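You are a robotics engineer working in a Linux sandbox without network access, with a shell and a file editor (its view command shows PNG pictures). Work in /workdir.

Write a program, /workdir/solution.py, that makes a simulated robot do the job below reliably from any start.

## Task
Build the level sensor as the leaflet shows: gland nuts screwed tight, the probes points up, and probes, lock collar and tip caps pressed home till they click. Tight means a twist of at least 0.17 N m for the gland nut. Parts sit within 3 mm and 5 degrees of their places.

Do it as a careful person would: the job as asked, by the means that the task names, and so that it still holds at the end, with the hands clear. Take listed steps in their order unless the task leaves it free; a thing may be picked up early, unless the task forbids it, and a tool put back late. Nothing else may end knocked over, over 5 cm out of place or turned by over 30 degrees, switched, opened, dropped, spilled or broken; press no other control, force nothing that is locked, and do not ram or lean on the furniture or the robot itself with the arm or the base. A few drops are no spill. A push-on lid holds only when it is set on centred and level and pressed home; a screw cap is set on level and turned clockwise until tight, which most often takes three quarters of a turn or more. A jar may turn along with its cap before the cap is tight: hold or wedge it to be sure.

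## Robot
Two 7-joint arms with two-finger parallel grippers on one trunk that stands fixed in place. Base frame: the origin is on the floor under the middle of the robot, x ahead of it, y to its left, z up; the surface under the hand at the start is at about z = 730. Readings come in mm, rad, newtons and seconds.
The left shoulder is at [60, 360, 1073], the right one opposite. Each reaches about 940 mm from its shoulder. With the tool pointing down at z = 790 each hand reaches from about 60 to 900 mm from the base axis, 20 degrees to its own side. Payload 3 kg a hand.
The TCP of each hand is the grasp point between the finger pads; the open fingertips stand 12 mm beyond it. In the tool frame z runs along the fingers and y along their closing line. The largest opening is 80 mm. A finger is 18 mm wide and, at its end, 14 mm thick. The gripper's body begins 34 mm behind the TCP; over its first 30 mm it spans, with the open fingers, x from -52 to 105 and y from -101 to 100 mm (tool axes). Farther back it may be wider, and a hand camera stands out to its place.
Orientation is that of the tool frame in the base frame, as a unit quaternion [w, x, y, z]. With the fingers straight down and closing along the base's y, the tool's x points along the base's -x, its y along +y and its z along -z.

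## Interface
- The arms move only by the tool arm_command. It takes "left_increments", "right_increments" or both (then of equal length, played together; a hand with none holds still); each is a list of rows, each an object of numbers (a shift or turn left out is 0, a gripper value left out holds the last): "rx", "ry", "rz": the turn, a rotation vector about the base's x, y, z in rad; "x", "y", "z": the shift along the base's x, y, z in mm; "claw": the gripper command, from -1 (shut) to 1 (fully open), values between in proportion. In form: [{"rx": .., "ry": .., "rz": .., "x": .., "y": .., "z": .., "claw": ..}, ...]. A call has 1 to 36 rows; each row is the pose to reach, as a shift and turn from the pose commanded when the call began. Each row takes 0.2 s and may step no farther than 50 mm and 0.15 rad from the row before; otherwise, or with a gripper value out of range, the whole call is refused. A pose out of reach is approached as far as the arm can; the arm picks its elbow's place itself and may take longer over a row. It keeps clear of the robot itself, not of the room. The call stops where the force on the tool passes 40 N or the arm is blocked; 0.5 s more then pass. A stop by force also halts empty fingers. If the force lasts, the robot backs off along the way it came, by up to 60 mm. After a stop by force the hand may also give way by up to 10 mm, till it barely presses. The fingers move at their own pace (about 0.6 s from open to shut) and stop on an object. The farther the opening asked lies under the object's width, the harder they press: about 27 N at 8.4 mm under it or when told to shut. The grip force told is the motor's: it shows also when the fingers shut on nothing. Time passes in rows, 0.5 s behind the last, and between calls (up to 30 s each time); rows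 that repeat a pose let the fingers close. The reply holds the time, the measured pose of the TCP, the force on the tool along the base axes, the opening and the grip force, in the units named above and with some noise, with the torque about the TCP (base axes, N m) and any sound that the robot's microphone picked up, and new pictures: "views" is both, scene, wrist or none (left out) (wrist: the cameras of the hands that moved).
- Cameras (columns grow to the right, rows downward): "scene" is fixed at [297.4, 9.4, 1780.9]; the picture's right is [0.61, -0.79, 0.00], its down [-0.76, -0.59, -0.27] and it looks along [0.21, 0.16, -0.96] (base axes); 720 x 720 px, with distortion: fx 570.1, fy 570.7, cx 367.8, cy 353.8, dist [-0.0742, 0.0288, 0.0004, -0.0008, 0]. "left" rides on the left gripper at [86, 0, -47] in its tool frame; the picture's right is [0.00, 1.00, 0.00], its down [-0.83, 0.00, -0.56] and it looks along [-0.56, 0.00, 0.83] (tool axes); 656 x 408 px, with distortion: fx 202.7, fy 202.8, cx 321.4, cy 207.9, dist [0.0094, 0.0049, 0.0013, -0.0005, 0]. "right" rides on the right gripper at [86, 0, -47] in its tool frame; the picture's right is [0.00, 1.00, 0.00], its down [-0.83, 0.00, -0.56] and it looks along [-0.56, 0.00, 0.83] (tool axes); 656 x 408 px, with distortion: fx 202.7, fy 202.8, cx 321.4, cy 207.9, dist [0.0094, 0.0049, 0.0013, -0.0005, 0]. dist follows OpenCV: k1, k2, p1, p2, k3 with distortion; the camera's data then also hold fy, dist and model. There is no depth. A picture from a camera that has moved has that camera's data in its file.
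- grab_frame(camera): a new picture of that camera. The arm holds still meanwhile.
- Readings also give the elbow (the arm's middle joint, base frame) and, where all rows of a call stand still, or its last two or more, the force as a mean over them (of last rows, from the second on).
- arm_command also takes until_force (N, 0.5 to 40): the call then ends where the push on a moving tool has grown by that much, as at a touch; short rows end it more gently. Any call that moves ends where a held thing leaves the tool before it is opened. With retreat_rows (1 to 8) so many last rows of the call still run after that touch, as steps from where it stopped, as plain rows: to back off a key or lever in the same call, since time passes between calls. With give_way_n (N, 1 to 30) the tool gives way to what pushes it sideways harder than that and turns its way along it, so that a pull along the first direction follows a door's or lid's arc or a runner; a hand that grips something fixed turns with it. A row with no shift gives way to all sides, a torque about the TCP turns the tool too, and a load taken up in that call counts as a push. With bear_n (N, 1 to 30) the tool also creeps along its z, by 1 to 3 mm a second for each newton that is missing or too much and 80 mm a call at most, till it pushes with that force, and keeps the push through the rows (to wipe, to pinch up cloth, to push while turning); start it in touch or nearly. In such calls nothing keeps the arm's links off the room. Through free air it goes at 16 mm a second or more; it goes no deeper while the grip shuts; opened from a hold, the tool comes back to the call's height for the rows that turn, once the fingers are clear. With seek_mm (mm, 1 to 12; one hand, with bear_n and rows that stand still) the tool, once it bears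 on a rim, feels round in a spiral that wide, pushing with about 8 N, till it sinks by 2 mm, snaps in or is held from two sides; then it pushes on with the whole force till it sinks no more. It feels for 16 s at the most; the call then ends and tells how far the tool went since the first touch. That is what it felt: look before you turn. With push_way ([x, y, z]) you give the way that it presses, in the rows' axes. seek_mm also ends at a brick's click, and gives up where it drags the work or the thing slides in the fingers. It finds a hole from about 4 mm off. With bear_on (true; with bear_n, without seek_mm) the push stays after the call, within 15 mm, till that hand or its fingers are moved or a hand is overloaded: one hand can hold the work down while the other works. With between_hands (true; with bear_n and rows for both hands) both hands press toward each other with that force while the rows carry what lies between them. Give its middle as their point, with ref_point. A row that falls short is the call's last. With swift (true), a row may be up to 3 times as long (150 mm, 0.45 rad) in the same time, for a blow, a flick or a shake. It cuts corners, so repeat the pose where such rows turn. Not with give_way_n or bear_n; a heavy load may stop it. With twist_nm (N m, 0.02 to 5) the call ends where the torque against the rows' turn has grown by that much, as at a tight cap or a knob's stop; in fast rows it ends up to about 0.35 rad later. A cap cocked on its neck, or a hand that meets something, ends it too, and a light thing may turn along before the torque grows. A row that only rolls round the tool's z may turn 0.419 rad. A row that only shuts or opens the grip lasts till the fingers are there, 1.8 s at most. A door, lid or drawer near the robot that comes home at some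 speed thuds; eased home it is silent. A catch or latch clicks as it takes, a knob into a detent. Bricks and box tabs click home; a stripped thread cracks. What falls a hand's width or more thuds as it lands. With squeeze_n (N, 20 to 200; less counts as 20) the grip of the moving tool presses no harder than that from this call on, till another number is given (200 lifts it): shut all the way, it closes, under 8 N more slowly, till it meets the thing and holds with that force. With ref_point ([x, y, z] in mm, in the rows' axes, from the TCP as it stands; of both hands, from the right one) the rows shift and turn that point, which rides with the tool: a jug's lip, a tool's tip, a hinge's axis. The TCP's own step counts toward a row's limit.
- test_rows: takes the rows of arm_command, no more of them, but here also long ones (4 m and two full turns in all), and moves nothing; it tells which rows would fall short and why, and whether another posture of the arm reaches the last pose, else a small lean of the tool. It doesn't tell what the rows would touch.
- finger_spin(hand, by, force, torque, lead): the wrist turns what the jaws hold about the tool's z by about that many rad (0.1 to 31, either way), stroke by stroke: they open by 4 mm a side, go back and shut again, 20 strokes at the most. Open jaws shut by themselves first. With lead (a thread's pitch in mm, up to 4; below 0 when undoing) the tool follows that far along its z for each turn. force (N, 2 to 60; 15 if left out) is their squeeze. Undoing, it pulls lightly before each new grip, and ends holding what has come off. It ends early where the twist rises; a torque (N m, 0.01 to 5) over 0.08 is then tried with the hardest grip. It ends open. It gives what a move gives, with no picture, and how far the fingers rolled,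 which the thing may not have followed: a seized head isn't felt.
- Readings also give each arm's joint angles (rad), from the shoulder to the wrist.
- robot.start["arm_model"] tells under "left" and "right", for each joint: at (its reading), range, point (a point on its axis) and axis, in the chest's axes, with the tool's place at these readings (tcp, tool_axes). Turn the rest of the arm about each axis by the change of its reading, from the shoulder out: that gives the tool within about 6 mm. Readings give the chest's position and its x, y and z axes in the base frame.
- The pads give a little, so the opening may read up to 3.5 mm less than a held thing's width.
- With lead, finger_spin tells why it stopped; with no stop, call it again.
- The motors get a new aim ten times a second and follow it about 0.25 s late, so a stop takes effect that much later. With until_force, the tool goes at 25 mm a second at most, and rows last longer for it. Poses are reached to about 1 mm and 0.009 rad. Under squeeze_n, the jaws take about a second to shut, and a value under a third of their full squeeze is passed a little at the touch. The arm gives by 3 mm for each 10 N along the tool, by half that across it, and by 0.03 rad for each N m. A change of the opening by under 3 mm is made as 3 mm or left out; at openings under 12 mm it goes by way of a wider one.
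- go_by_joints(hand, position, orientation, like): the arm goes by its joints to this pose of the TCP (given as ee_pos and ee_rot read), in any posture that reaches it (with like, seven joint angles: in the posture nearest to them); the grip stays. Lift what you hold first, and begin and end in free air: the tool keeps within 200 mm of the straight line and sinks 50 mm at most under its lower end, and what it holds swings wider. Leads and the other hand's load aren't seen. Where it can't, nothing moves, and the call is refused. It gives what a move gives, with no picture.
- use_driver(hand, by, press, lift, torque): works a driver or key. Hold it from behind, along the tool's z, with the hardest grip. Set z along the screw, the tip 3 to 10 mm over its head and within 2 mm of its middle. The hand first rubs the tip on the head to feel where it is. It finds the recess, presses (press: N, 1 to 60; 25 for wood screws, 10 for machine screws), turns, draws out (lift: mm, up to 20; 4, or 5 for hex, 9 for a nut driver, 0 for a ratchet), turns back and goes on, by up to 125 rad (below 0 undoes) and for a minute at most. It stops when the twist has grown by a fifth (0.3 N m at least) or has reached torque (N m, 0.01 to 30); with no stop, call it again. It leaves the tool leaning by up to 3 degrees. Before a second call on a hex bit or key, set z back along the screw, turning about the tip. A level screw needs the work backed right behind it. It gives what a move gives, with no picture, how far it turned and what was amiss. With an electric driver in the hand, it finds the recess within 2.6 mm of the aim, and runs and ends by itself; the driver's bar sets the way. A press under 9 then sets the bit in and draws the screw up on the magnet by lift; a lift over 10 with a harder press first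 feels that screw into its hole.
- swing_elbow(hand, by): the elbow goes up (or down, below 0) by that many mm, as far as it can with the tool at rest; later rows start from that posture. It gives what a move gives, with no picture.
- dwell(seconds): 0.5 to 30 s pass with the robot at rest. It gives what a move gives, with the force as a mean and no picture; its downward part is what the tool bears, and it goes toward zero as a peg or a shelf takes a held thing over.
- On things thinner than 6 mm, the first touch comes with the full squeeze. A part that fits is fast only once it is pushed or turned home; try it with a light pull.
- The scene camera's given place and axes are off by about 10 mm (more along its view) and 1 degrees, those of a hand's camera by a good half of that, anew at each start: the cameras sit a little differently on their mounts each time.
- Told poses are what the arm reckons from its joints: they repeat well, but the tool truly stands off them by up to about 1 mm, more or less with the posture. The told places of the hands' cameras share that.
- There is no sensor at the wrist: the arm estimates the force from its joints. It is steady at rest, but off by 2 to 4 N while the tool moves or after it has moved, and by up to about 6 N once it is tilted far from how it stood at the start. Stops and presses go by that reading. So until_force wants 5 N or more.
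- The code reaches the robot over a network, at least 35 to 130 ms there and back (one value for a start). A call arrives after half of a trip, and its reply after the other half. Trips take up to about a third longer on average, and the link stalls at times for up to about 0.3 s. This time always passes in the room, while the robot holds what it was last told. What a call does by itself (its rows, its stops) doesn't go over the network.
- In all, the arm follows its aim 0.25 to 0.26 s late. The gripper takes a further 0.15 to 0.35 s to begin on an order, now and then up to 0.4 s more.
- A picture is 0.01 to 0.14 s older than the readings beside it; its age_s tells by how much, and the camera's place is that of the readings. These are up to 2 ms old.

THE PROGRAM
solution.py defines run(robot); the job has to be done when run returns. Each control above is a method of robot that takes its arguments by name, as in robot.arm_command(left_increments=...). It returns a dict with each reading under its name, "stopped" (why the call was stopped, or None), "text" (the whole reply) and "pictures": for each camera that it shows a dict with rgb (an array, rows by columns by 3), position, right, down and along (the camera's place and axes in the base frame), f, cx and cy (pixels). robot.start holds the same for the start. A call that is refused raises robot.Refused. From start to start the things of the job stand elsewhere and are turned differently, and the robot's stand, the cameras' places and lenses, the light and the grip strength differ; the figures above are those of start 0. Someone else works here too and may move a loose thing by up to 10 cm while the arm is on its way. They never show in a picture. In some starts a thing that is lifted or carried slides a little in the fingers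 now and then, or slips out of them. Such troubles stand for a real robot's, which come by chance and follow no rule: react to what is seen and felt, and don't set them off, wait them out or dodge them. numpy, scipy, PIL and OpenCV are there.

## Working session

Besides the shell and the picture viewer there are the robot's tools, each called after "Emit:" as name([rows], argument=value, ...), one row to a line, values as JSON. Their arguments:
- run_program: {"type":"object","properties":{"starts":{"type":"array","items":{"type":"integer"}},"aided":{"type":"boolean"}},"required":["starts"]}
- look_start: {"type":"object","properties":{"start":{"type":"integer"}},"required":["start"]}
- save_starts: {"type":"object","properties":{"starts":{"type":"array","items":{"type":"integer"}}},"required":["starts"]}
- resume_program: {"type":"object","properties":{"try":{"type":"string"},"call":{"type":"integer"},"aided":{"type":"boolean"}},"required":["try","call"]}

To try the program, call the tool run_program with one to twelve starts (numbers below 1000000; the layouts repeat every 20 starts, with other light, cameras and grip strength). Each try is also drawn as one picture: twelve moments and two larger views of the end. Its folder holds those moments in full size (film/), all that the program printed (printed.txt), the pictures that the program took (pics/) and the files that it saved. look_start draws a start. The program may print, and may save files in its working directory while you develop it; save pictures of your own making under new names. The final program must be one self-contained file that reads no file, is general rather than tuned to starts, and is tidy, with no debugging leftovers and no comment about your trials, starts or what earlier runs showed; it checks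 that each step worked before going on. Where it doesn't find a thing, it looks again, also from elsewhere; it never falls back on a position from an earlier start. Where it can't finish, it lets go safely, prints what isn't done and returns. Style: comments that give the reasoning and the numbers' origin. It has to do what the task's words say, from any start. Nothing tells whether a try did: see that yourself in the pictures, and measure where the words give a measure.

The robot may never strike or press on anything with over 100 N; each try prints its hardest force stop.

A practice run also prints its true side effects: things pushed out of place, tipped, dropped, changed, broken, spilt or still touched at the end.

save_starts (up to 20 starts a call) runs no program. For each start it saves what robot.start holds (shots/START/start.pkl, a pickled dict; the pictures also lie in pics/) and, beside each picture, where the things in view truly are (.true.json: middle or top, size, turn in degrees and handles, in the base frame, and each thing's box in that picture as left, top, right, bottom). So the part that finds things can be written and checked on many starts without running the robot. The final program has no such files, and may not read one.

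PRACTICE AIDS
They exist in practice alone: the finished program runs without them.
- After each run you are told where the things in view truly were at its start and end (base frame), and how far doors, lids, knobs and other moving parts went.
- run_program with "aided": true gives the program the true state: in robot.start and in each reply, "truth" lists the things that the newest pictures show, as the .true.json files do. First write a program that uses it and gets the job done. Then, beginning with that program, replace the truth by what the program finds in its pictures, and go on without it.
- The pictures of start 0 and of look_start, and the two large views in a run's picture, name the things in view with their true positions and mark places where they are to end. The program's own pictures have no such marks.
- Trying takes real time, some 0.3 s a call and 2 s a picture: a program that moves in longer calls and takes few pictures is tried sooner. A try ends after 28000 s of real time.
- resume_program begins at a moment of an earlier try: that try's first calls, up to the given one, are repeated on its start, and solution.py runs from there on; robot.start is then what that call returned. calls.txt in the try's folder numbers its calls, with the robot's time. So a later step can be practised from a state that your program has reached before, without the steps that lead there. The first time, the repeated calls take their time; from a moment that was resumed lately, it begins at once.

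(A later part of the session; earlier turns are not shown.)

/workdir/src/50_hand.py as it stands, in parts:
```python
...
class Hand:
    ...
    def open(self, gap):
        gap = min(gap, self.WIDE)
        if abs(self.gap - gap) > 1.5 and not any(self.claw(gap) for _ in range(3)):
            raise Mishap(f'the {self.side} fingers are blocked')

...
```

Emit:
run_program(starts=[124,136,137,138,139,140,141,142,143,144,145,146])

```text
start 124: the program ran to its end; ended at 1788 s after 1027 calls; force stops 0; side effects: none; picture: runs/036_start124/film.png
truly, at the start (base frame, mm): sensor head middle [625.0, 45.0, 762.0], turned 172.0 degrees; flange gasket middle [493.0, 415.0, 753.0], turned -90.0 degrees; mounting plate middle [565.0, 415.0, 753.0], turned -90.0 degrees; yellow sleeve middle [645.0, -240.0, 800.0], turned -90.0 degrees; red sleeve middle [645.0, -295.0, 800.0], turned -90.0 degrees; green sleeve middle [645.0, -185.0, 800.0], turned -90.0 degrees; spacer bar middle [575.0, -165.0, 755.0], turned -90.0 degrees; gland nut middle [521.0, -56.0, 739.0], turned -13.0 degrees; ground probe middle [639.0, 500.0, 842.0], turned -90.0 degrees; tip cap middle [512.0, -260.0, 745.0], turned -56.0 degrees; gland nut middle [416.0, -162.0, 744.0], turned 76.0 degrees; ground probe middle [639.0, 450.0, 842.0], turned -90.0 degrees; tip cap middle [430.0, -249.0, 745.0], turned -107.0 degrees; gland nut middle [586.0, -311.0, 748.0], turned -85.0 degrees; ground probe middle [639.0, 400.0, 842.0], turned -90.0 degrees; tip cap middle [628.0, -343.0, 736.0], turned -87.0 degrees
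truly, at the end (base frame, mm): sensor head middle [462.0, 122.0, 762.0], turned -179.0 degrees; mounting plate middle [471.0, 123.0, 780.0], turned 1.0 degrees; yellow sleeve middle [517.0, 123.0, 862.0], turned -30.0 degrees; red sleeve middle [471.0, 123.0, 862.0], turned 179.0 degrees; green sleeve middle [425.0, 122.0, 862.0], turned -30.0 degrees; spacer bar middle [471.0, 122.0, 927.0], turned 1.0 degrees; gland nut middle [425.0, 122.0, 792.0], turned -12.0 degrees; ground probe middle [517.0, 123.0, 865.0], turned -149.0 degrees; tip cap middle [471.0, 122.0, 960.0], turned 117.0 degrees; gland nut middle [471.0, 122.0, 792.0], turned -161.0 degrees; ground probe middle [471.0, 122.0, 865.0], turned -131.0 degrees; tip cap middle [425.0, 122.0, 960.0], turned 118.0 degrees; gland nut middle [517.0, 123.0, 792.0], turned -11.0 degrees; ground probe middle [425.0, 122.0, 865.0], turned -132.0 degrees; tip cap middle [517.0, 123.0, 960.0], turned -121.0 degrees; lock collar middle [471.0, 122.0, 938.0], turned 19.0 degrees
Trying again: the mounting plate slipped out of the fingers.
Trying again: the gland nut at the cable gland did not go in.
Trying again: the red sleeve slipped out of the fingers.
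The level sensor is built.

start 136: the program ran to its end; ended at 2890 s after 1936 calls; force stops 1, the hardest at 40 N; side effects: none; picture: runs/036_start136/film.png
truly, at the start (base frame, mm): sensor head middle [655.0, 261.0, 762.0], turned 45.0 degrees; flange gasket middle [543.0, 515.0, 753.0], turned -90.0 degrees; mounting plate middle [615.0, 515.0, 753.0], turned -90.0 degrees; yellow sleeve middle [695.0, -140.0, 800.0], turned -90.0 degrees; red sleeve middle [695.0, -195.0, 800.0], turned -90.0 degrees; green sleeve middle [695.0, -85.0, 800.0], turned -90.0 degrees; spacer bar middle [625.0, -65.0, 755.0], turned -90.0 degrees; gland nut middle [558.0, -43.0, 748.0], turned 96.0 degrees; ground probe middle [689.0, 600.0, 842.0], turned -90.0 degrees; tip cap middle [541.0, -149.0, 745.0], turned 47.0 degrees; gland nut middle [719.0, -39.0, 748.0], turned -156.0 degrees; ground probe middle [689.0, 550.0, 842.0], turned -90.0 degrees; tip cap middle [527.0, -237.0, 736.0], turned -178.0 degrees; gland nut middle [727.0, -92.0, 748.0], turned 7.0 degrees; ground probe middle [689.0, 500.0, 842.0], turned -90.0 degrees; tip cap middle [624.0, -211.0, 745.0], turned 21.0 degrees
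truly, at the end (base frame, mm): sensor head middle [531.0, 140.0, 762.0], turned -2.0 degrees; flange gasket middle [521.0, 140.0, 776.0], turned -1.0 degrees; mounting plate middle [521.0, 139.0, 780.0], turned -2.0 degrees; yellow sleeve middle [476.0, 141.0, 862.0], turned -40.0 degrees; red sleeve middle [522.0, 140.0, 862.0], turned -34.0 degrees; green sleeve middle [567.0, 139.0, 862.0], turned -97.0 degrees; spacer bar middle [521.0, 140.0, 927.0], turned -2.0 degrees; gland nut middle [567.0, 139.0, 792.0], turned 85.0 degrees; ground probe middle [475.0, 141.0, 865.0], turned -165.0 degrees; tip cap middle [567.0, 139.0, 960.0], turned -84.0 degrees; gland nut middle [521.0, 140.0, 792.0], turned -144.0 degrees; tip cap middle [128.0, 167.0, 52.0], turned -90.0 degrees; gland nut middle [475.0, 141.0, 792.0], turned 120.0 degrees; ground probe middle [567.0, 139.0, 865.0], turned -152.0 degrees; tip cap middle [521.0, 140.0, 960.0], turned -127.0 degrees; lock collar middle [521.0, 140.0, 938.0], turned -173.0 degrees
Trying again: the gland nut slipped out of the fingers.
Trying again: the gland nut was hard to get at.
Trying again: the green sleeve slipped out of the fingers.
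Trying again: the tip cap slipped out of the fingers.
Trying again: the tip cap was hard to get at.
Trying again: a tip cap is nowhere to be seen.
Trying again: a tip cap is nowhere to be seen.
Trying again: a tip cap is nowhere to be seen.
Not done: tip cap on the outer stud.

start 137: the program ran to its end; ended at 1532 s after 893 calls; force stops 0; side effects: none; picture: runs/036_start137/film.png
truly, at the start (base frame, mm): sensor head middle [608.0, 250.0, 762.0], turned -146.0 degrees; flange gasket middle [548.0, 575.0, 753.0], turned -95.0 degrees; mounting plate middle [620.0, 569.0, 753.0], turned -95.0 degrees; yellow sleeve middle [695.0, -90.0, 800.0], turned -90.0 degrees; red sleeve middle [695.0, -145.0, 800.0], turned -90.0 degrees; green sleeve middle [695.0, -35.0, 800.0], turned -90.0 degrees; spacer bar middle [625.0, -15.0, 755.0], turned -90.0 degrees; gland nut middle [783.0, 42.0, 739.0], turned -159.0 degrees; ground probe middle [702.0, 646.0, 842.0], turned -95.0 degrees; tip cap middle [533.0, -115.0, 750.0], turned -90.0 degrees; gland nut middle [464.0, 4.0, 743.0], turned 21.0 degrees; ground probe middle [697.0, 596.0, 842.0], turned -95.0 degrees; tip cap middle [654.0, -197.0, 736.0], turned -110.0 degrees; gland nut middle [756.0, -69.0, 742.0], turned -96.0 degrees; ground probe middle [693.0, 547.0, 842.0], turned -95.0 degrees; tip cap middle [481.0, -74.0, 745.0], turned 100.0 degrees
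truly, at the end (base frame, mm): sensor head middle [514.0, 141.0, 762.0], turned 179.0 degrees; flange gasket middle [523.0, 141.0, 776.0], turned 0.0 degrees; mounting plate middle [523.0, 141.0, 780.0], turned -1.0 degrees; yellow sleeve middle [569.0, 140.0, 862.0], turned -71.0 degrees; red sleeve middle [523.0, 141.0, 862.0], turned -42.0 degrees; green sleeve middle [477.0, 142.0, 862.0], turned -40.0 degrees; spacer bar middle [523.0, 141.0, 927.0], turned -1.0 degrees; gland nut middle [523.0, 140.0, 792.0], turned -145.0 degrees; ground probe middle [569.0, 140.0, 865.0], turned -174.0 degrees; tip cap middle [523.0, 140.0, 960.0], turned -81.0 degrees; gland nut middle [477.0, 141.0, 792.0], turned 96.0 degrees; ground probe middle [523.0, 140.0, 865.0], turned -159.0 degrees; tip cap middle [569.0, 140.0, 960.0], turned -143.0 degrees; gland nut middle [569.0, 140.0, 792.0], turned 122.0 degrees; ground probe middle [477.0, 141.0, 865.0], turned -166.0 degrees; tip cap middle [477.0, 141.0, 960.0], turned 153.0 degrees
The level sensor is built.

start 138: the program ran to its end; ended at 1611 s after 994 calls; force stops 1, the hardest at 40 N; side effects: none; picture: runs/036_start138/film.png
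truly, at the start (base frame, mm): sensor head middle [625.0, 140.0, 762.0], turned 25.0 degrees; flange gasket middle [543.0, 515.0, 753.0], turned -90.0 degrees; mounting plate middle [615.0, 515.0, 753.0], turned -90.0 degrees; yellow sleeve middle [695.0, -140.0, 800.0], turned -90.0 degrees; red sleeve middle [695.0, -195.0, 800.0], turned -90.0 degrees; green sleeve middle [695.0, -85.0, 800.0], turned -90.0 degrees; spacer bar middle [625.0, -65.0, 755.0], turned -90.0 degrees; gland nut middle [744.0, 14.0, 744.0], turned -176.0 degrees; ground probe middle [690.0, 600.0, 842.0], turned -90.0 degrees; tip cap middle [527.0, -152.0, 745.0], turned 168.0 degrees; gland nut middle [563.0, 15.0, 748.0], turned 119.0 degrees; ground probe middle [689.0, 550.0, 842.0], turned -90.0 degrees; tip cap middle [492.0, -214.0, 745.0], turned 10.0 degrees; gland nut middle [502.0, -94.0, 748.0], turned -70.0 degrees; ground probe middle [690.0, 500.0, 842.0], turned -90.0 degrees; tip cap middle [637.0, -239.0, 736.0], turned 97.0 degrees
truly, at the end (base frame, mm): sensor head middle [525.0, 140.0, 762.0], turned -1.0 degrees; flange gasket middle [516.0, 140.0, 776.0], turned -1.0 degrees; mounting plate middle [516.0, 141.0, 780.0], turned -1.0 degrees; yellow sleeve middle [470.0, 141.0, 862.0], turned -22.0 degrees; red sleeve middle [516.0, 140.0, 862.0], turned -30.0 degrees; green sleeve middle [561.0, 139.0, 862.0], turned -36.0 degrees; spacer bar middle [516.0, 140.0, 927.0], turned -1.0 degrees; gland nut middle [470.0, 142.0, 792.0], turned -56.0 degrees; ground probe middle [470.0, 142.0, 865.0], turned -164.0 degrees; tip cap middle [562.0, 139.0, 960.0], turned -29.0 degrees; gland nut middle [562.0, 139.0, 792.0], turned 129.0 degrees; ground probe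 middle [516.0, 140.0, 866.0], turned -152.0 degrees; tip cap middle [516.0, 140.0, 960.0], turned -58.0 degrees; gland nut middle [516.0, 140.0, 792.0], turned -15.0 degrees; ground probe middle [561.0, 139.0, 865.0], turned -141.0 degrees; tip cap middle [470.0, 142.0, 960.0], turned -74.0 degrees
Trying again: the gland nut slipped out of the fingers.
Trying again: the sensor head was not where it had been.
Trying again: the gland nut is not where it was.
Trying again: the lock collar in the middle did not click.
The level sensor is built.

start 139: the program ran to its end; ended at 1571 s after 849 calls; force stops 0; side effects: none; picture: runs/036_start139/film.png
truly, at the start (base frame, mm): sensor head middle [618.0, 357.0, 762.0], turned 166.0 degrees; flange gasket middle [485.0, 626.0, 753.0], turned -95.0 degrees; mounting plate middle [557.0, 619.0, 753.0], turned -95.0 degrees; yellow sleeve middle [645.0, -40.0, 800.0], turned -90.0 degrees; red sleeve middle [645.0, -95.0, 800.0], turned -90.0 degrees; green sleeve middle [645.0, 15.0, 800.0], turned -90.0 degrees; spacer bar middle [575.0, 35.0, 755.0], turned -90.0 degrees; gland nut middle [464.0, 64.0, 748.0], turned -4.0 degrees; ground probe middle [639.0, 696.0, 842.0], turned -95.0 degrees; tip cap middle [547.0, -50.0, 745.0], turned -146.0 degrees; gland nut middle [720.0, 102.0, 739.0], turned 111.0 degrees; ground probe middle [635.0, 646.0, 842.0], turned -95.0 degrees; tip cap middle [437.0, -119.0, 745.0], turned -65.0 degrees; gland nut middle [505.0, -84.0, 748.0], turned 67.0 degrees; ground probe middle [630.0, 597.0, 842.0], turned -95.0 degrees; tip cap middle [557.0, -128.0, 745.0], turned 10.0 degrees
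truly, at the end (base frame, mm): sensor head middle [466.0, 189.0, 762.0], turned 179.0 degrees; mounting plate middle [475.0, 188.0, 780.0], turned 0.0 degrees; yellow sleeve middle [522.0, 188.0, 862.0], turned 170.0 degrees; red sleeve middle [476.0, 188.0, 862.0], turned -51.0 degrees; green sleeve middle [430.0, 189.0, 862.0], turned -50.0 degrees; spacer bar middle [476.0, 188.0, 927.0], turned -1.0 degrees; gland nut middle [430.0, 189.0, 792.0], turned -4.0 degrees; ground probe middle [522.0, 188.0, 865.0], turned 164.0 degrees; tip cap middle [430.0, 189.0, 960.0], turned -169.0 degrees; gland nut middle [476.0, 188.0, 792.0], turned 48.0 degrees; ground probe middle [476.0, 188.0, 865.0], turned -175.0 degrees; tip cap middle [476.0, 188.0, 960.0], turned 3.0 degrees; gland nut middle [522.0, 188.0, 792.0], turned 86.0 degrees; ground probe middle [430.0, 189.0, 865.0], turned -166.0 degrees; tip cap middle [522.0, 188.0, 960.0], turned -70.0 degrees; lock collar middle [476.0, 188.0, 938.0], turned -13.0 degrees
The level sensor is built.

start 140: the program ran to its end; ended at 1581 s after 894 calls; force stops 0; side effects: none; picture: runs/036_start140/film.png
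truly, at the start (base frame, mm): sensor head middle [614.0, 274.0, 762.0], turned -13.0 degrees; flange gasket middle [491.0, 619.0, 753.0], turned -92.0 degrees; mounting plate middle [563.0, 617.0, 753.0], turned -92.0 degrees; yellow sleeve middle [645.0, -40.0, 800.0], turned -90.0 degrees; red sleeve middle [645.0, -95.0, 800.0], turned -90.0 degrees; green sleeve middle [645.0, 15.0, 800.0], turned -90.0 degrees; spacer bar middle [575.0, 35.0, 755.0], turned -90.0 degrees; gland nut middle [528.0, 70.0, 748.0], turned 132.0 degrees; ground probe middle [640.0, 699.0, 842.0], turned -92.0 degrees; tip cap middle [483.0, -65.0, 750.0], turned -90.0 degrees; gland nut middle [728.0, 63.0, 739.0], turned -113.0 degrees; ground probe middle [639.0, 649.0, 842.0], turned -92.0 degrees; tip cap middle [473.0, -143.0, 736.0], turned -89.0 degrees; gland nut middle [702.0, -39.0, 742.0], turned -87.0 degrees; ground probe middle [637.0, 599.0, 842.0], turned -92.0 degrees; tip cap middle [612.0, -118.0, 745.0], turned 35.0 degrees
truly, at the end (base frame, mm): sensor head middle [477.0, 189.0, 762.0], turned 0.0 degrees; flange gasket middle [467.0, 189.0, 776.0], turned 0.0 degrees; mounting plate middle [468.0, 188.0, 780.0], turned 0.0 degrees; yellow sleeve middle [422.0, 189.0, 862.0], turned -40.0 degrees; red sleeve middle [468.0, 189.0, 862.0], turned -50.0 degrees; green sleeve middle [514.0, 189.0, 862.0], turned -115.0 degrees; spacer bar middle [468.0, 189.0, 927.0], turned 0.0 degrees; gland nut middle [514.0, 189.0, 792.0], turned 174.0 degrees; ground probe middle [422.0, 189.0, 865.0], turned -164.0 degrees; tip cap middle [514.0, 189.0, 960.0], turned -74.0 degrees; gland nut middle [468.0, 189.0, 792.0], turned -154.0 degrees; ground probe middle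 [468.0, 189.0, 865.0], turned -169.0 degrees; tip cap middle [422.0, 189.0, 960.0], turned 72.0 degrees; gland nut middle [422.0, 189.0, 792.0], turned -152.0 degrees; ground probe middle [514.0, 189.0, 865.0], turned -169.0 degrees; tip cap middle [468.0, 189.0, 960.0], turned -91.0 degrees
The level sensor is built.

start 141: the program ran to its end; ended at 1970 s after 1123 calls; force stops 0; side effects: none; picture: runs/036_start141/film.png
truly, at the start (base frame, mm): sensor head middle [709.0, 312.0, 762.0], turned 134.0 degrees; flange gasket middle [543.0, 615.0, 753.0], turned -90.0 degrees; mounting plate middle [615.0, 615.0, 753.0], turned -90.0 degrees; yellow sleeve middle [695.0, -40.0, 800.0], turned -90.0 degrees; red sleeve middle [695.0, -95.0, 800.0], turned -90.0 degrees; green sleeve middle [695.0, 15.0, 800.0], turned -90.0 degrees; spacer bar middle [625.0, 35.0, 755.0], turned -90.0 degrees; gland nut middle [478.0, 83.0, 748.0], turned 16.0 degrees; ground probe middle [689.0, 700.0, 842.0], turned -90.0 degrees; tip cap middle [576.0, -28.0, 745.0], turned 7.0 degrees; gland nut middle [714.0, 60.0, 748.0], turned 98.0 degrees; ground probe middle [689.0, 650.0, 842.0], turned -90.0 degrees; tip cap middle [731.0, -141.0, 736.0], turned -96.0 degrees; gland nut middle [639.0, -145.0, 742.0], turned -180.0 degrees; ground probe middle [689.0, 600.0, 842.0], turned -90.0 degrees; tip cap middle [452.0, -82.0, 736.0], turned 124.0 degrees
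truly, at the end (base frame, mm): sensor head middle [515.0, 189.0, 762.0], turned 178.0 degrees; mounting plate middle [524.0, 188.0, 780.0], turned -1.0 degrees; yellow sleeve middle [570.0, 186.0, 862.0], turned -51.0 degrees; red sleeve middle [524.0, 188.0, 862.0], turned -41.0 degrees; green sleeve middle [478.0, 190.0, 862.0], turned -59.0 degrees; spacer bar middle [524.0, 188.0, 927.0], turned -2.0 degrees; gland nut middle [478.0, 190.0, 792.0], turned -34.0 degrees; ground probe middle [570.0, 186.0, 865.0], turned -171.0 degrees; tip cap middle [478.0, 190.0, 960.0], turned 127.0 degrees; gland nut middle [524.0, 188.0, 792.0], turned 113.0 degrees; ground probe middle [524.0, 188.0, 865.0], turned 75.0 degrees; tip cap middle [570.0, 186.0, 960.0], turned -8.0 degrees; gland nut middle [570.0, 186.0, 792.0], turned -139.0 degrees; ground probe middle [478.0, 190.0, 865.0], turned -170.0 degrees; tip cap middle [524.0, 188.0, 960.0], turned -145.0 degrees; lock collar middle [524.0, 188.0, 938.0], turned 96.0 degrees
Trying again: the gland nut slipped out of the fingers.
Trying again: the probe slipped out of the fingers.
Trying again: the probe slipped out of the fingers.
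Trying again: the green sleeve slipped out of the fingers.
The level sensor is built.

start 142: the program ran to its end; ended at 1541 s after 866 calls; force stops 1, the hardest at 40 N; side effects: none; picture: runs/036_start142/film.png
truly, at the start (base frame, mm): sensor head middle [574.0, 221.0, 762.0], turned 107.0 degrees; flange gasket middle [493.0, 565.0, 753.0], turned -90.0 degrees; mounting plate middle [565.0, 565.0, 753.0], turned -90.0 degrees; yellow sleeve middle [645.0, -90.0, 800.0], turned -90.0 degrees; red sleeve middle [645.0, -145.0, 800.0], turned -90.0 degrees; green sleeve middle [645.0, -35.0, 800.0], turned -90.0 degrees; spacer bar middle [575.0, -15.0, 755.0], turned -90.0 degrees; gland nut middle [657.0, 35.0, 748.0], turned 75.0 degrees; ground probe middle [639.0, 650.0, 842.0], turned -90.0 degrees; tip cap middle [527.0, -118.0, 745.0], turned -25.0 degrees; gland nut middle [491.0, 16.0, 748.0], turned -109.0 degrees; ground probe middle [639.0, 600.0, 842.0], turned -90.0 degrees; tip cap middle [521.0, -188.0, 740.0], turned -84.0 degrees; gland nut middle [700.0, -146.0, 742.0], turned 94.0 degrees; ground probe middle [639.0, 550.0, 842.0], turned -90.0 degrees; tip cap middle [465.0, -65.0, 745.0], turned 7.0 degrees
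truly, at the end (base frame, mm): sensor head middle [466.0, 178.0, 762.0], turned -180.0 degrees; flange gasket middle [475.0, 177.0, 776.0], turned 0.0 degrees; mounting plate middle [476.0, 178.0, 780.0], turned 1.0 degrees; yellow sleeve middle [522.0, 178.0, 862.0], turned -115.0 degrees; red sleeve middle [476.0, 178.0, 862.0], turned -40.0 degrees; green sleeve middle [430.0, 178.0, 862.0], turned -30.0 degrees; spacer bar middle [476.0, 178.0, 927.0], turned 0.0 degrees; gland nut middle [476.0, 178.0, 792.0], turned 146.0 degrees; ground probe middle [522.0, 178.0, 865.0], turned -168.0 degrees; tip cap middle [476.0, 178.0, 960.0], turned -62.0 degrees; gland nut middle [430.0, 178.0, 792.0], turned -128.0 degrees; ground probe middle [476.0, 178.0, 865.0], turned -180.0 degrees; tip cap middle [522.0, 178.0, 960.0], turned -33.0 degrees; gland nut middle [522.0, 178.0, 792.0], turned 161.0 degrees; ground probe middle [430.0, 178.0, 865.0], turned -161.0 degrees; tip cap middle [430.0, 178.0, 960.0], turned -70.0 degrees
The level sensor is built.

start 143: the program ran to its end; ended at 1582 s after 955 calls; force stops 1, the hardest at 40 N; side effects: none; picture: runs/036_start143/film.png
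truly, at the start (base frame, mm): sensor head middle [666.0, 179.0, 762.0], turned 1.0 degrees; flange gasket middle [493.0, 465.0, 753.0], turned -90.0 degrees; mounting plate middle [565.0, 465.0, 753.0], turned -90.0 degrees; yellow sleeve middle [640.0, -186.0, 800.0], turned -87.0 degrees; red sleeve middle [642.0, -241.0, 800.0], turned -87.0 degrees; green sleeve middle [637.0, -132.0, 800.0], turned -87.0 degrees; spacer bar middle [566.0, -115.0, 755.0], turned -87.0 degrees; gland nut middle [485.0, -133.0, 748.0], turned -78.0 degrees; ground probe middle [639.0, 550.0, 842.0], turned -90.0 degrees; tip cap middle [673.0, -197.0, 745.0], turned 100.0 degrees; gland nut middle [710.0, -53.0, 739.0], turned 26.0 degrees; ground probe middle [640.0, 500.0, 842.0], turned -90.0 degrees; tip cap middle [395.0, -267.0, 736.0], turned -29.0 degrees; gland nut middle [599.0, -269.0, 748.0], turned -109.0 degrees; ground probe middle [640.0, 450.0, 842.0], turned -90.0 degrees; tip cap middle [406.0, -191.0, 736.0], turned 179.0 degrees
truly, at the end (base frame, mm): sensor head middle [485.0, 108.0, 762.0], turned 0.0 degrees; mounting plate middle [476.0, 108.0, 780.0], turned 0.0 degrees; yellow sleeve middle [430.0, 108.0, 862.0], turned -104.0 degrees; red sleeve middle [476.0, 107.0, 862.0], turned -28.0 degrees; green sleeve middle [522.0, 107.0, 862.0], turned -47.0 degrees; spacer bar middle [475.0, 108.0, 927.0], turned 0.0 degrees; gland nut middle [522.0, 108.0, 792.0], turned -109.0 degrees; ground probe middle [430.0, 107.0, 865.0], turned -151.0 degrees; tip cap middle [522.0, 108.0, 960.0], turned -26.0 degrees; gland nut middle [476.0, 108.0, 792.0], turned 118.0 degrees; ground probe middle [476.0, 108.0, 865.0], turned -131.0 degrees; tip cap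 middle [476.0, 108.0, 960.0], turned 72.0 degrees; gland nut middle [430.0, 108.0, 792.0], turned -66.0 degrees; ground probe middle [522.0, 108.0, 865.0], turned -162.0 degrees; tip cap middle [430.0, 108.0, 960.0], turned -166.0 degrees; lock collar middle [476.0, 108.0, 938.0], turned 42.0 degrees
Trying again: the sensor head slipped out of the fingers.
Trying again: the tip cap is not where it was.
The level sensor is built.

start 144: the program ran to its end; ended at 1646 s after 960 calls; force stops 0; side effects: none; picture: runs/036_start144/film.png
truly, at the start (base frame, mm): sensor head middle [625.0, 45.0, 762.0], turned 172.0 degrees; flange gasket middle [493.0, 415.0, 753.0], turned -90.0 degrees; mounting plate middle [565.0, 415.0, 753.0], turned -90.0 degrees; yellow sleeve middle [645.0, -240.0, 800.0], turned -90.0 degrees; red sleeve middle [645.0, -295.0, 800.0], turned -90.0 degrees; green sleeve middle [645.0, -185.0, 800.0], turned -90.0 degrees; spacer bar middle [575.0, -165.0, 755.0], turned -90.0 degrees; gland nut middle [521.0, -56.0, 739.0], turned -13.0 degrees; ground probe middle [639.0, 500.0, 842.0], turned -90.0 degrees; tip cap middle [512.0, -260.0, 745.0], turned -56.0 degrees; gland nut middle [416.0, -162.0, 744.0], turned 76.0 degrees; ground probe middle [639.0, 450.0, 842.0], turned -90.0 degrees; tip cap middle [430.0, -249.0, 745.0], turned -107.0 degrees; gland nut middle [586.0, -311.0, 748.0], turned -85.0 degrees; ground probe middle [639.0, 400.0, 842.0], turned -90.0 degrees; tip cap middle [628.0, -343.0, 736.0], turned -87.0 degrees
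truly, at the end (base frame, mm): sensor head middle [459.0, 127.0, 762.0], turned 180.0 degrees; flange gasket middle [468.0, 127.0, 776.0], turned 0.0 degrees; mounting plate middle [468.0, 127.0, 780.0], turned 1.0 degrees; yellow sleeve middle [515.0, 127.0, 862.0], turned -20.0 degrees; red sleeve middle [469.0, 127.0, 862.0], turned -20.0 degrees; green sleeve middle [423.0, 127.0, 862.0], turned 21.0 degrees; spacer bar middle [469.0, 127.0, 927.0], turned 0.0 degrees; gland nut middle [423.0, 127.0, 792.0], turned -31.0 degrees; ground probe middle [515.0, 127.0, 865.0], turned -162.0 degrees; tip cap middle [469.0, 127.0, 960.0], turned 24.0 degrees; gland nut middle [469.0, 127.0, 792.0], turned -162.0 degrees; ground probe middle [469.0, 127.0, 865.0], turned -137.0 degrees; tip cap middle [423.0, 127.0, 960.0], turned 175.0 degrees; gland nut middle [515.0, 127.0, 792.0], turned -20.0 degrees; ground probe middle [423.0, 127.0, 865.0], turned -133.0 degrees; tip cap middle [515.0, 127.0, 960.0], turned -57.0 degrees
Trying again: the green sleeve slipped out of the fingers.
Trying again: the tip cap is no longer where it was.
The level sensor is built.

start 145: the program ran to its end; ended at 1877 s after 1084 calls; force stops 0; side effects: none; picture: runs/036_start145/film.png
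truly, at the start (base frame, mm): sensor head middle [632.0, 216.0, 762.0], turned 162.0 degrees; flange gasket middle [543.0, 565.0, 753.0], turned -90.0 degrees; mounting plate middle [615.0, 565.0, 753.0], turned -90.0 degrees; yellow sleeve middle [695.0, -90.0, 800.0], turned -90.0 degrees; red sleeve middle [695.0, -145.0, 800.0], turned -90.0 degrees; green sleeve middle [695.0, -35.0, 800.0], turned -90.0 degrees; spacer bar middle [625.0, -15.0, 755.0], turned -90.0 degrees; gland nut middle [759.0, 3.0, 739.0], turned 49.0 degrees; ground probe middle [689.0, 650.0, 842.0], turned -90.0 degrees; tip cap middle [533.0, -115.0, 750.0], turned -90.0 degrees; gland nut middle [575.0, 18.0, 748.0], turned 45.0 degrees; ground probe middle [689.0, 600.0, 842.0], turned -90.0 degrees; tip cap middle [634.0, -157.0, 745.0], turned -90.0 degrees; gland nut middle [487.0, -143.0, 748.0], turned -5.0 degrees; ground probe middle [689.0, 550.0, 842.0], turned -90.0 degrees; tip cap middle [486.0, -56.0, 745.0], turned 92.0 degrees
truly, at the end (base frame, mm): sensor head middle [509.0, 138.0, 762.0], turned 176.0 degrees; mounting plate middle [520.0, 137.0, 780.0], turned -4.0 degrees; yellow sleeve middle [565.0, 135.0, 862.0], turned -44.0 degrees; red sleeve middle [519.0, 138.0, 862.0], turned -36.0 degrees; green sleeve middle [473.0, 141.0, 862.0], turned -49.0 degrees; spacer bar middle [519.0, 138.0, 927.0], turned -4.0 degrees; gland nut middle [564.0, 134.0, 792.0], turned 155.0 degrees; ground probe middle [565.0, 134.0, 865.0], turned -167.0 degrees; tip cap middle [519.0, 138.0, 960.0], turned -119.0 degrees; gland nut middle [473.0, 141.0, 792.0], turned 92.0 degrees; ground probe middle [519.0, 138.0, 865.0], turned -154.0 degrees; tip cap middle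 [564.0, 134.0, 960.0], turned -78.0 degrees; gland nut middle [519.0, 138.0, 792.0], turned 36.0 degrees; ground probe middle [473.0, 141.0, 865.0], turned -154.0 degrees; tip cap middle [473.0, 141.0, 960.0], turned -72.0 degrees; lock collar middle [519.0, 138.0, 938.0], turned 139.0 degrees
Trying again: the gasket slipped out of the fingers.
Trying again: the gland nut slipped out of the fingers.
Trying again: the gland nut is no longer where it was.
The level sensor is built.

start 146: the program ran to its end; ended at 1484 s after 889 calls; force stops 0; side effects: none; picture: runs/036_start146/film.png
truly, at the start (base frame, mm): sensor head middle [410.0, 139.0, 762.0], turned 84.0 degrees; flange gasket middle [393.0, 465.0, 753.0], turned -90.0 degrees; mounting plate middle [465.0, 465.0, 753.0], turned -90.0 degrees; yellow sleeve middle [545.0, -190.0, 800.0], turned -90.0 degrees; red sleeve middle [545.0, -245.0, 800.0], turned -90.0 degrees; green sleeve middle [545.0, -135.0, 800.0], turned -90.0 degrees; spacer bar middle [475.0, -115.0, 755.0], turned -90.0 degrees; gland nut middle [637.0, -41.0, 739.0], turned 3.0 degrees; ground probe middle [540.0, 550.0, 842.0], turned -90.0 degrees; tip cap middle [363.0, -220.0, 745.0], turned -149.0 degrees; gland nut middle [307.0, -91.0, 739.0], turned 115.0 degrees; ground probe middle [539.0, 500.0, 842.0], turned -90.0 degrees; tip cap middle [480.0, -269.0, 745.0], turned 59.0 degrees; gland nut middle [328.0, -252.0, 748.0], turned -90.0 degrees; ground probe middle [540.0, 450.0, 842.0], turned -90.0 degrees; tip cap middle [514.0, -157.0, 745.0], turned 95.0 degrees
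truly, at the end (base frame, mm): sensor head middle [429.0, 111.0, 762.0], turned 0.0 degrees; mounting plate middle [419.0, 111.0, 780.0], turned 1.0 degrees; yellow sleeve middle [374.0, 111.0, 862.0], turned -39.0 degrees; red sleeve middle [420.0, 111.0, 862.0], turned -31.0 degrees; green sleeve middle [466.0, 111.0, 862.0], turned -11.0 degrees; spacer bar middle [420.0, 112.0, 927.0], turned 0.0 degrees; gland nut middle [420.0, 111.0, 792.0], turned -31.0 degrees; ground probe middle [374.0, 111.0, 865.0], turned -161.0 degrees; tip cap middle [466.0, 111.0, 960.0], turned -7.0 degrees; gland nut middle [466.0, 111.0, 792.0], turned 15.0 degrees; ground probe middle [420.0, 111.0, 865.0], turned -161.0 degrees; tip cap middle [420.0, 111.0, 960.0], turned -109.0 degrees; gland nut middle [374.0, 111.0, 792.0], turned -46.0 degrees; ground probe middle [466.0, 111.0, 865.0], turned -151.0 degrees; tip cap middle [374.0, 111.0, 960.0], turned 137.0 degrees; lock collar middle [420.0, 111.0, 938.0], turned 23.0 degrees
Trying again: the lock collar is not where it was.
The level sensor is built.
```

```bash
cd /workdir && ls runs/036_start137/film && python - <<'E'
from PIL import Image, ImageDraw
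import glob,os
starts=[124]+list(range(136,147))
M=Image.new('RGB',(656*3,408*4))
for i,s in enumerate(starts):
    fs=sorted((f for f in glob.glob(f'runs/036_start{s}/pics/*.png') if 'scene' not in f), key=lambda f:int(os.path.basename(f).split('_')[0]))
    im=Image.open(fs[-1]).convert('RGB')
    ImageDraw.Draw(im).text((5,5),f'{s} {os.path.basename(fs[-1])}',fill=(255,255,0))
    M.paste(im,(656*(i%3),408*(i//3)))
M.save('tmp/ends036.png')
print(Image.open('runs/036_start137/film.png').size)
E
```

```text
00_0s.png
01_43s.png
02_79s.png
03_121s.png
04_176s.png
05_247s.png
06_399s.png
07_637s.png
08_927s.png
09_1143s.png
10_1346s.png
11_1532s.png
(1280, 1000)
```

View /workdir/tmp/ends036.png

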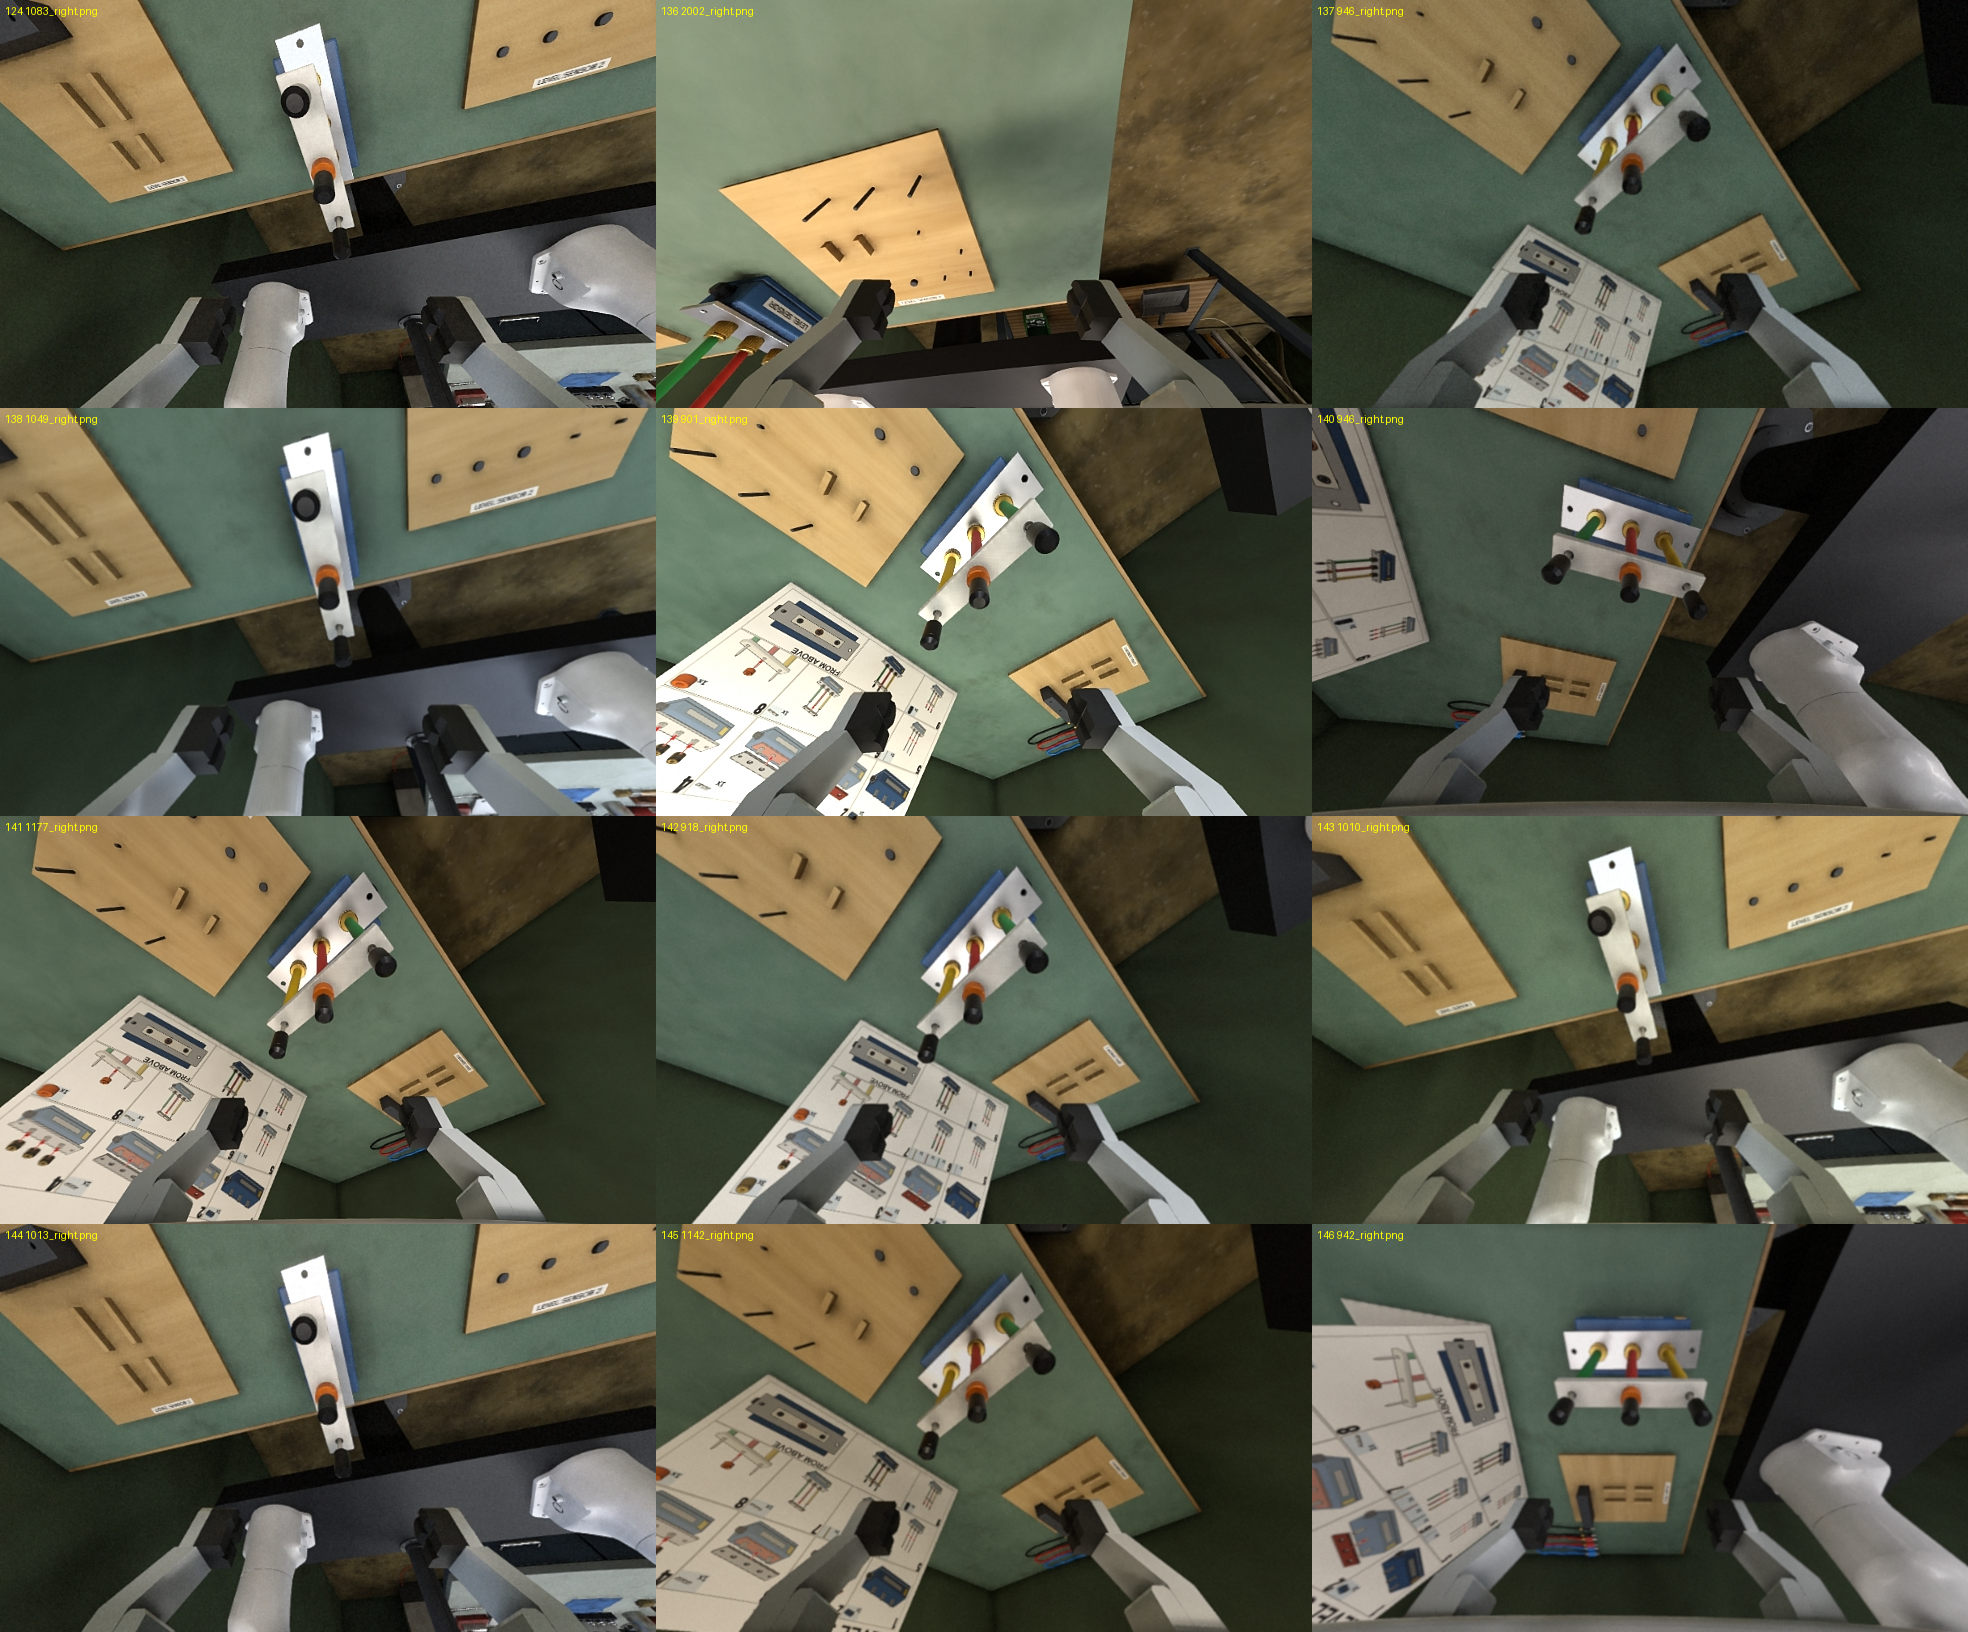

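View /workdir/runs/036_start136/film.png

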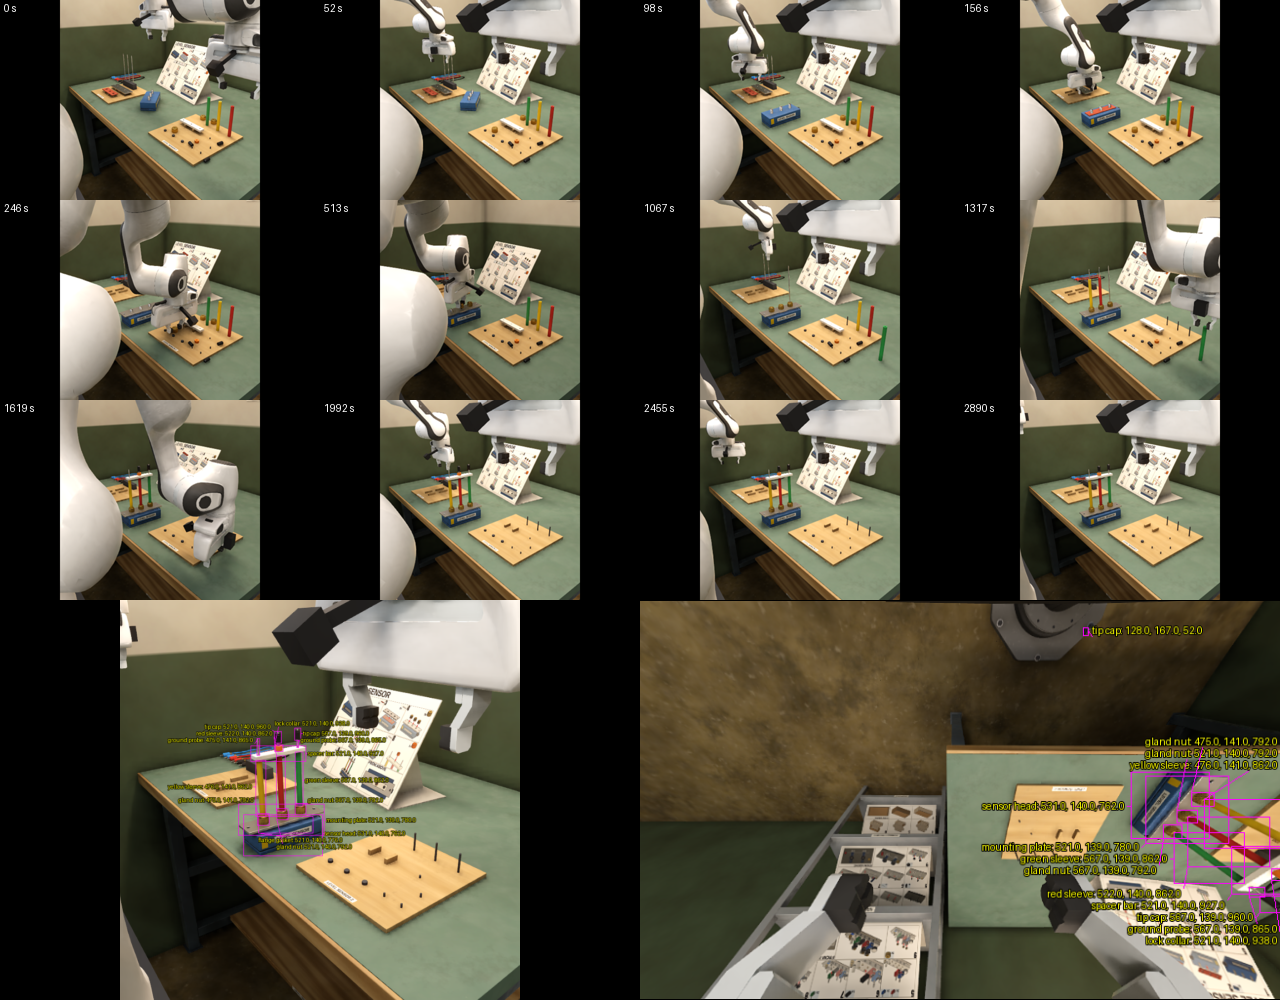

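```bash
cd /workdir && cmp solution.py runs/036_start146/solution.py && echo "identical to the tested file"; python -m py_compile solution.py && echo compiles; grep -nE "open\(['\"]|pickle|truth|imwrite|np\.save|np\.load|TODO|debug|start [0-9]+" solution.py; grep -n "print(" solution.py; python -m pyflakes solution.py 2>/dev/null
```

```text
identical to the tested file
compiles
1702:                print(f'Trying again: {mishap}.')
2178:            print(f'Trying again: the {seat} has jammed on its probe.')
2233:                print(f'Could not clear the {hand.side} hand: {mishap}.')
2239:        print('Not done: ' + '; '.join(missing) + '.' if missing else 'The level sensor is built.')
```

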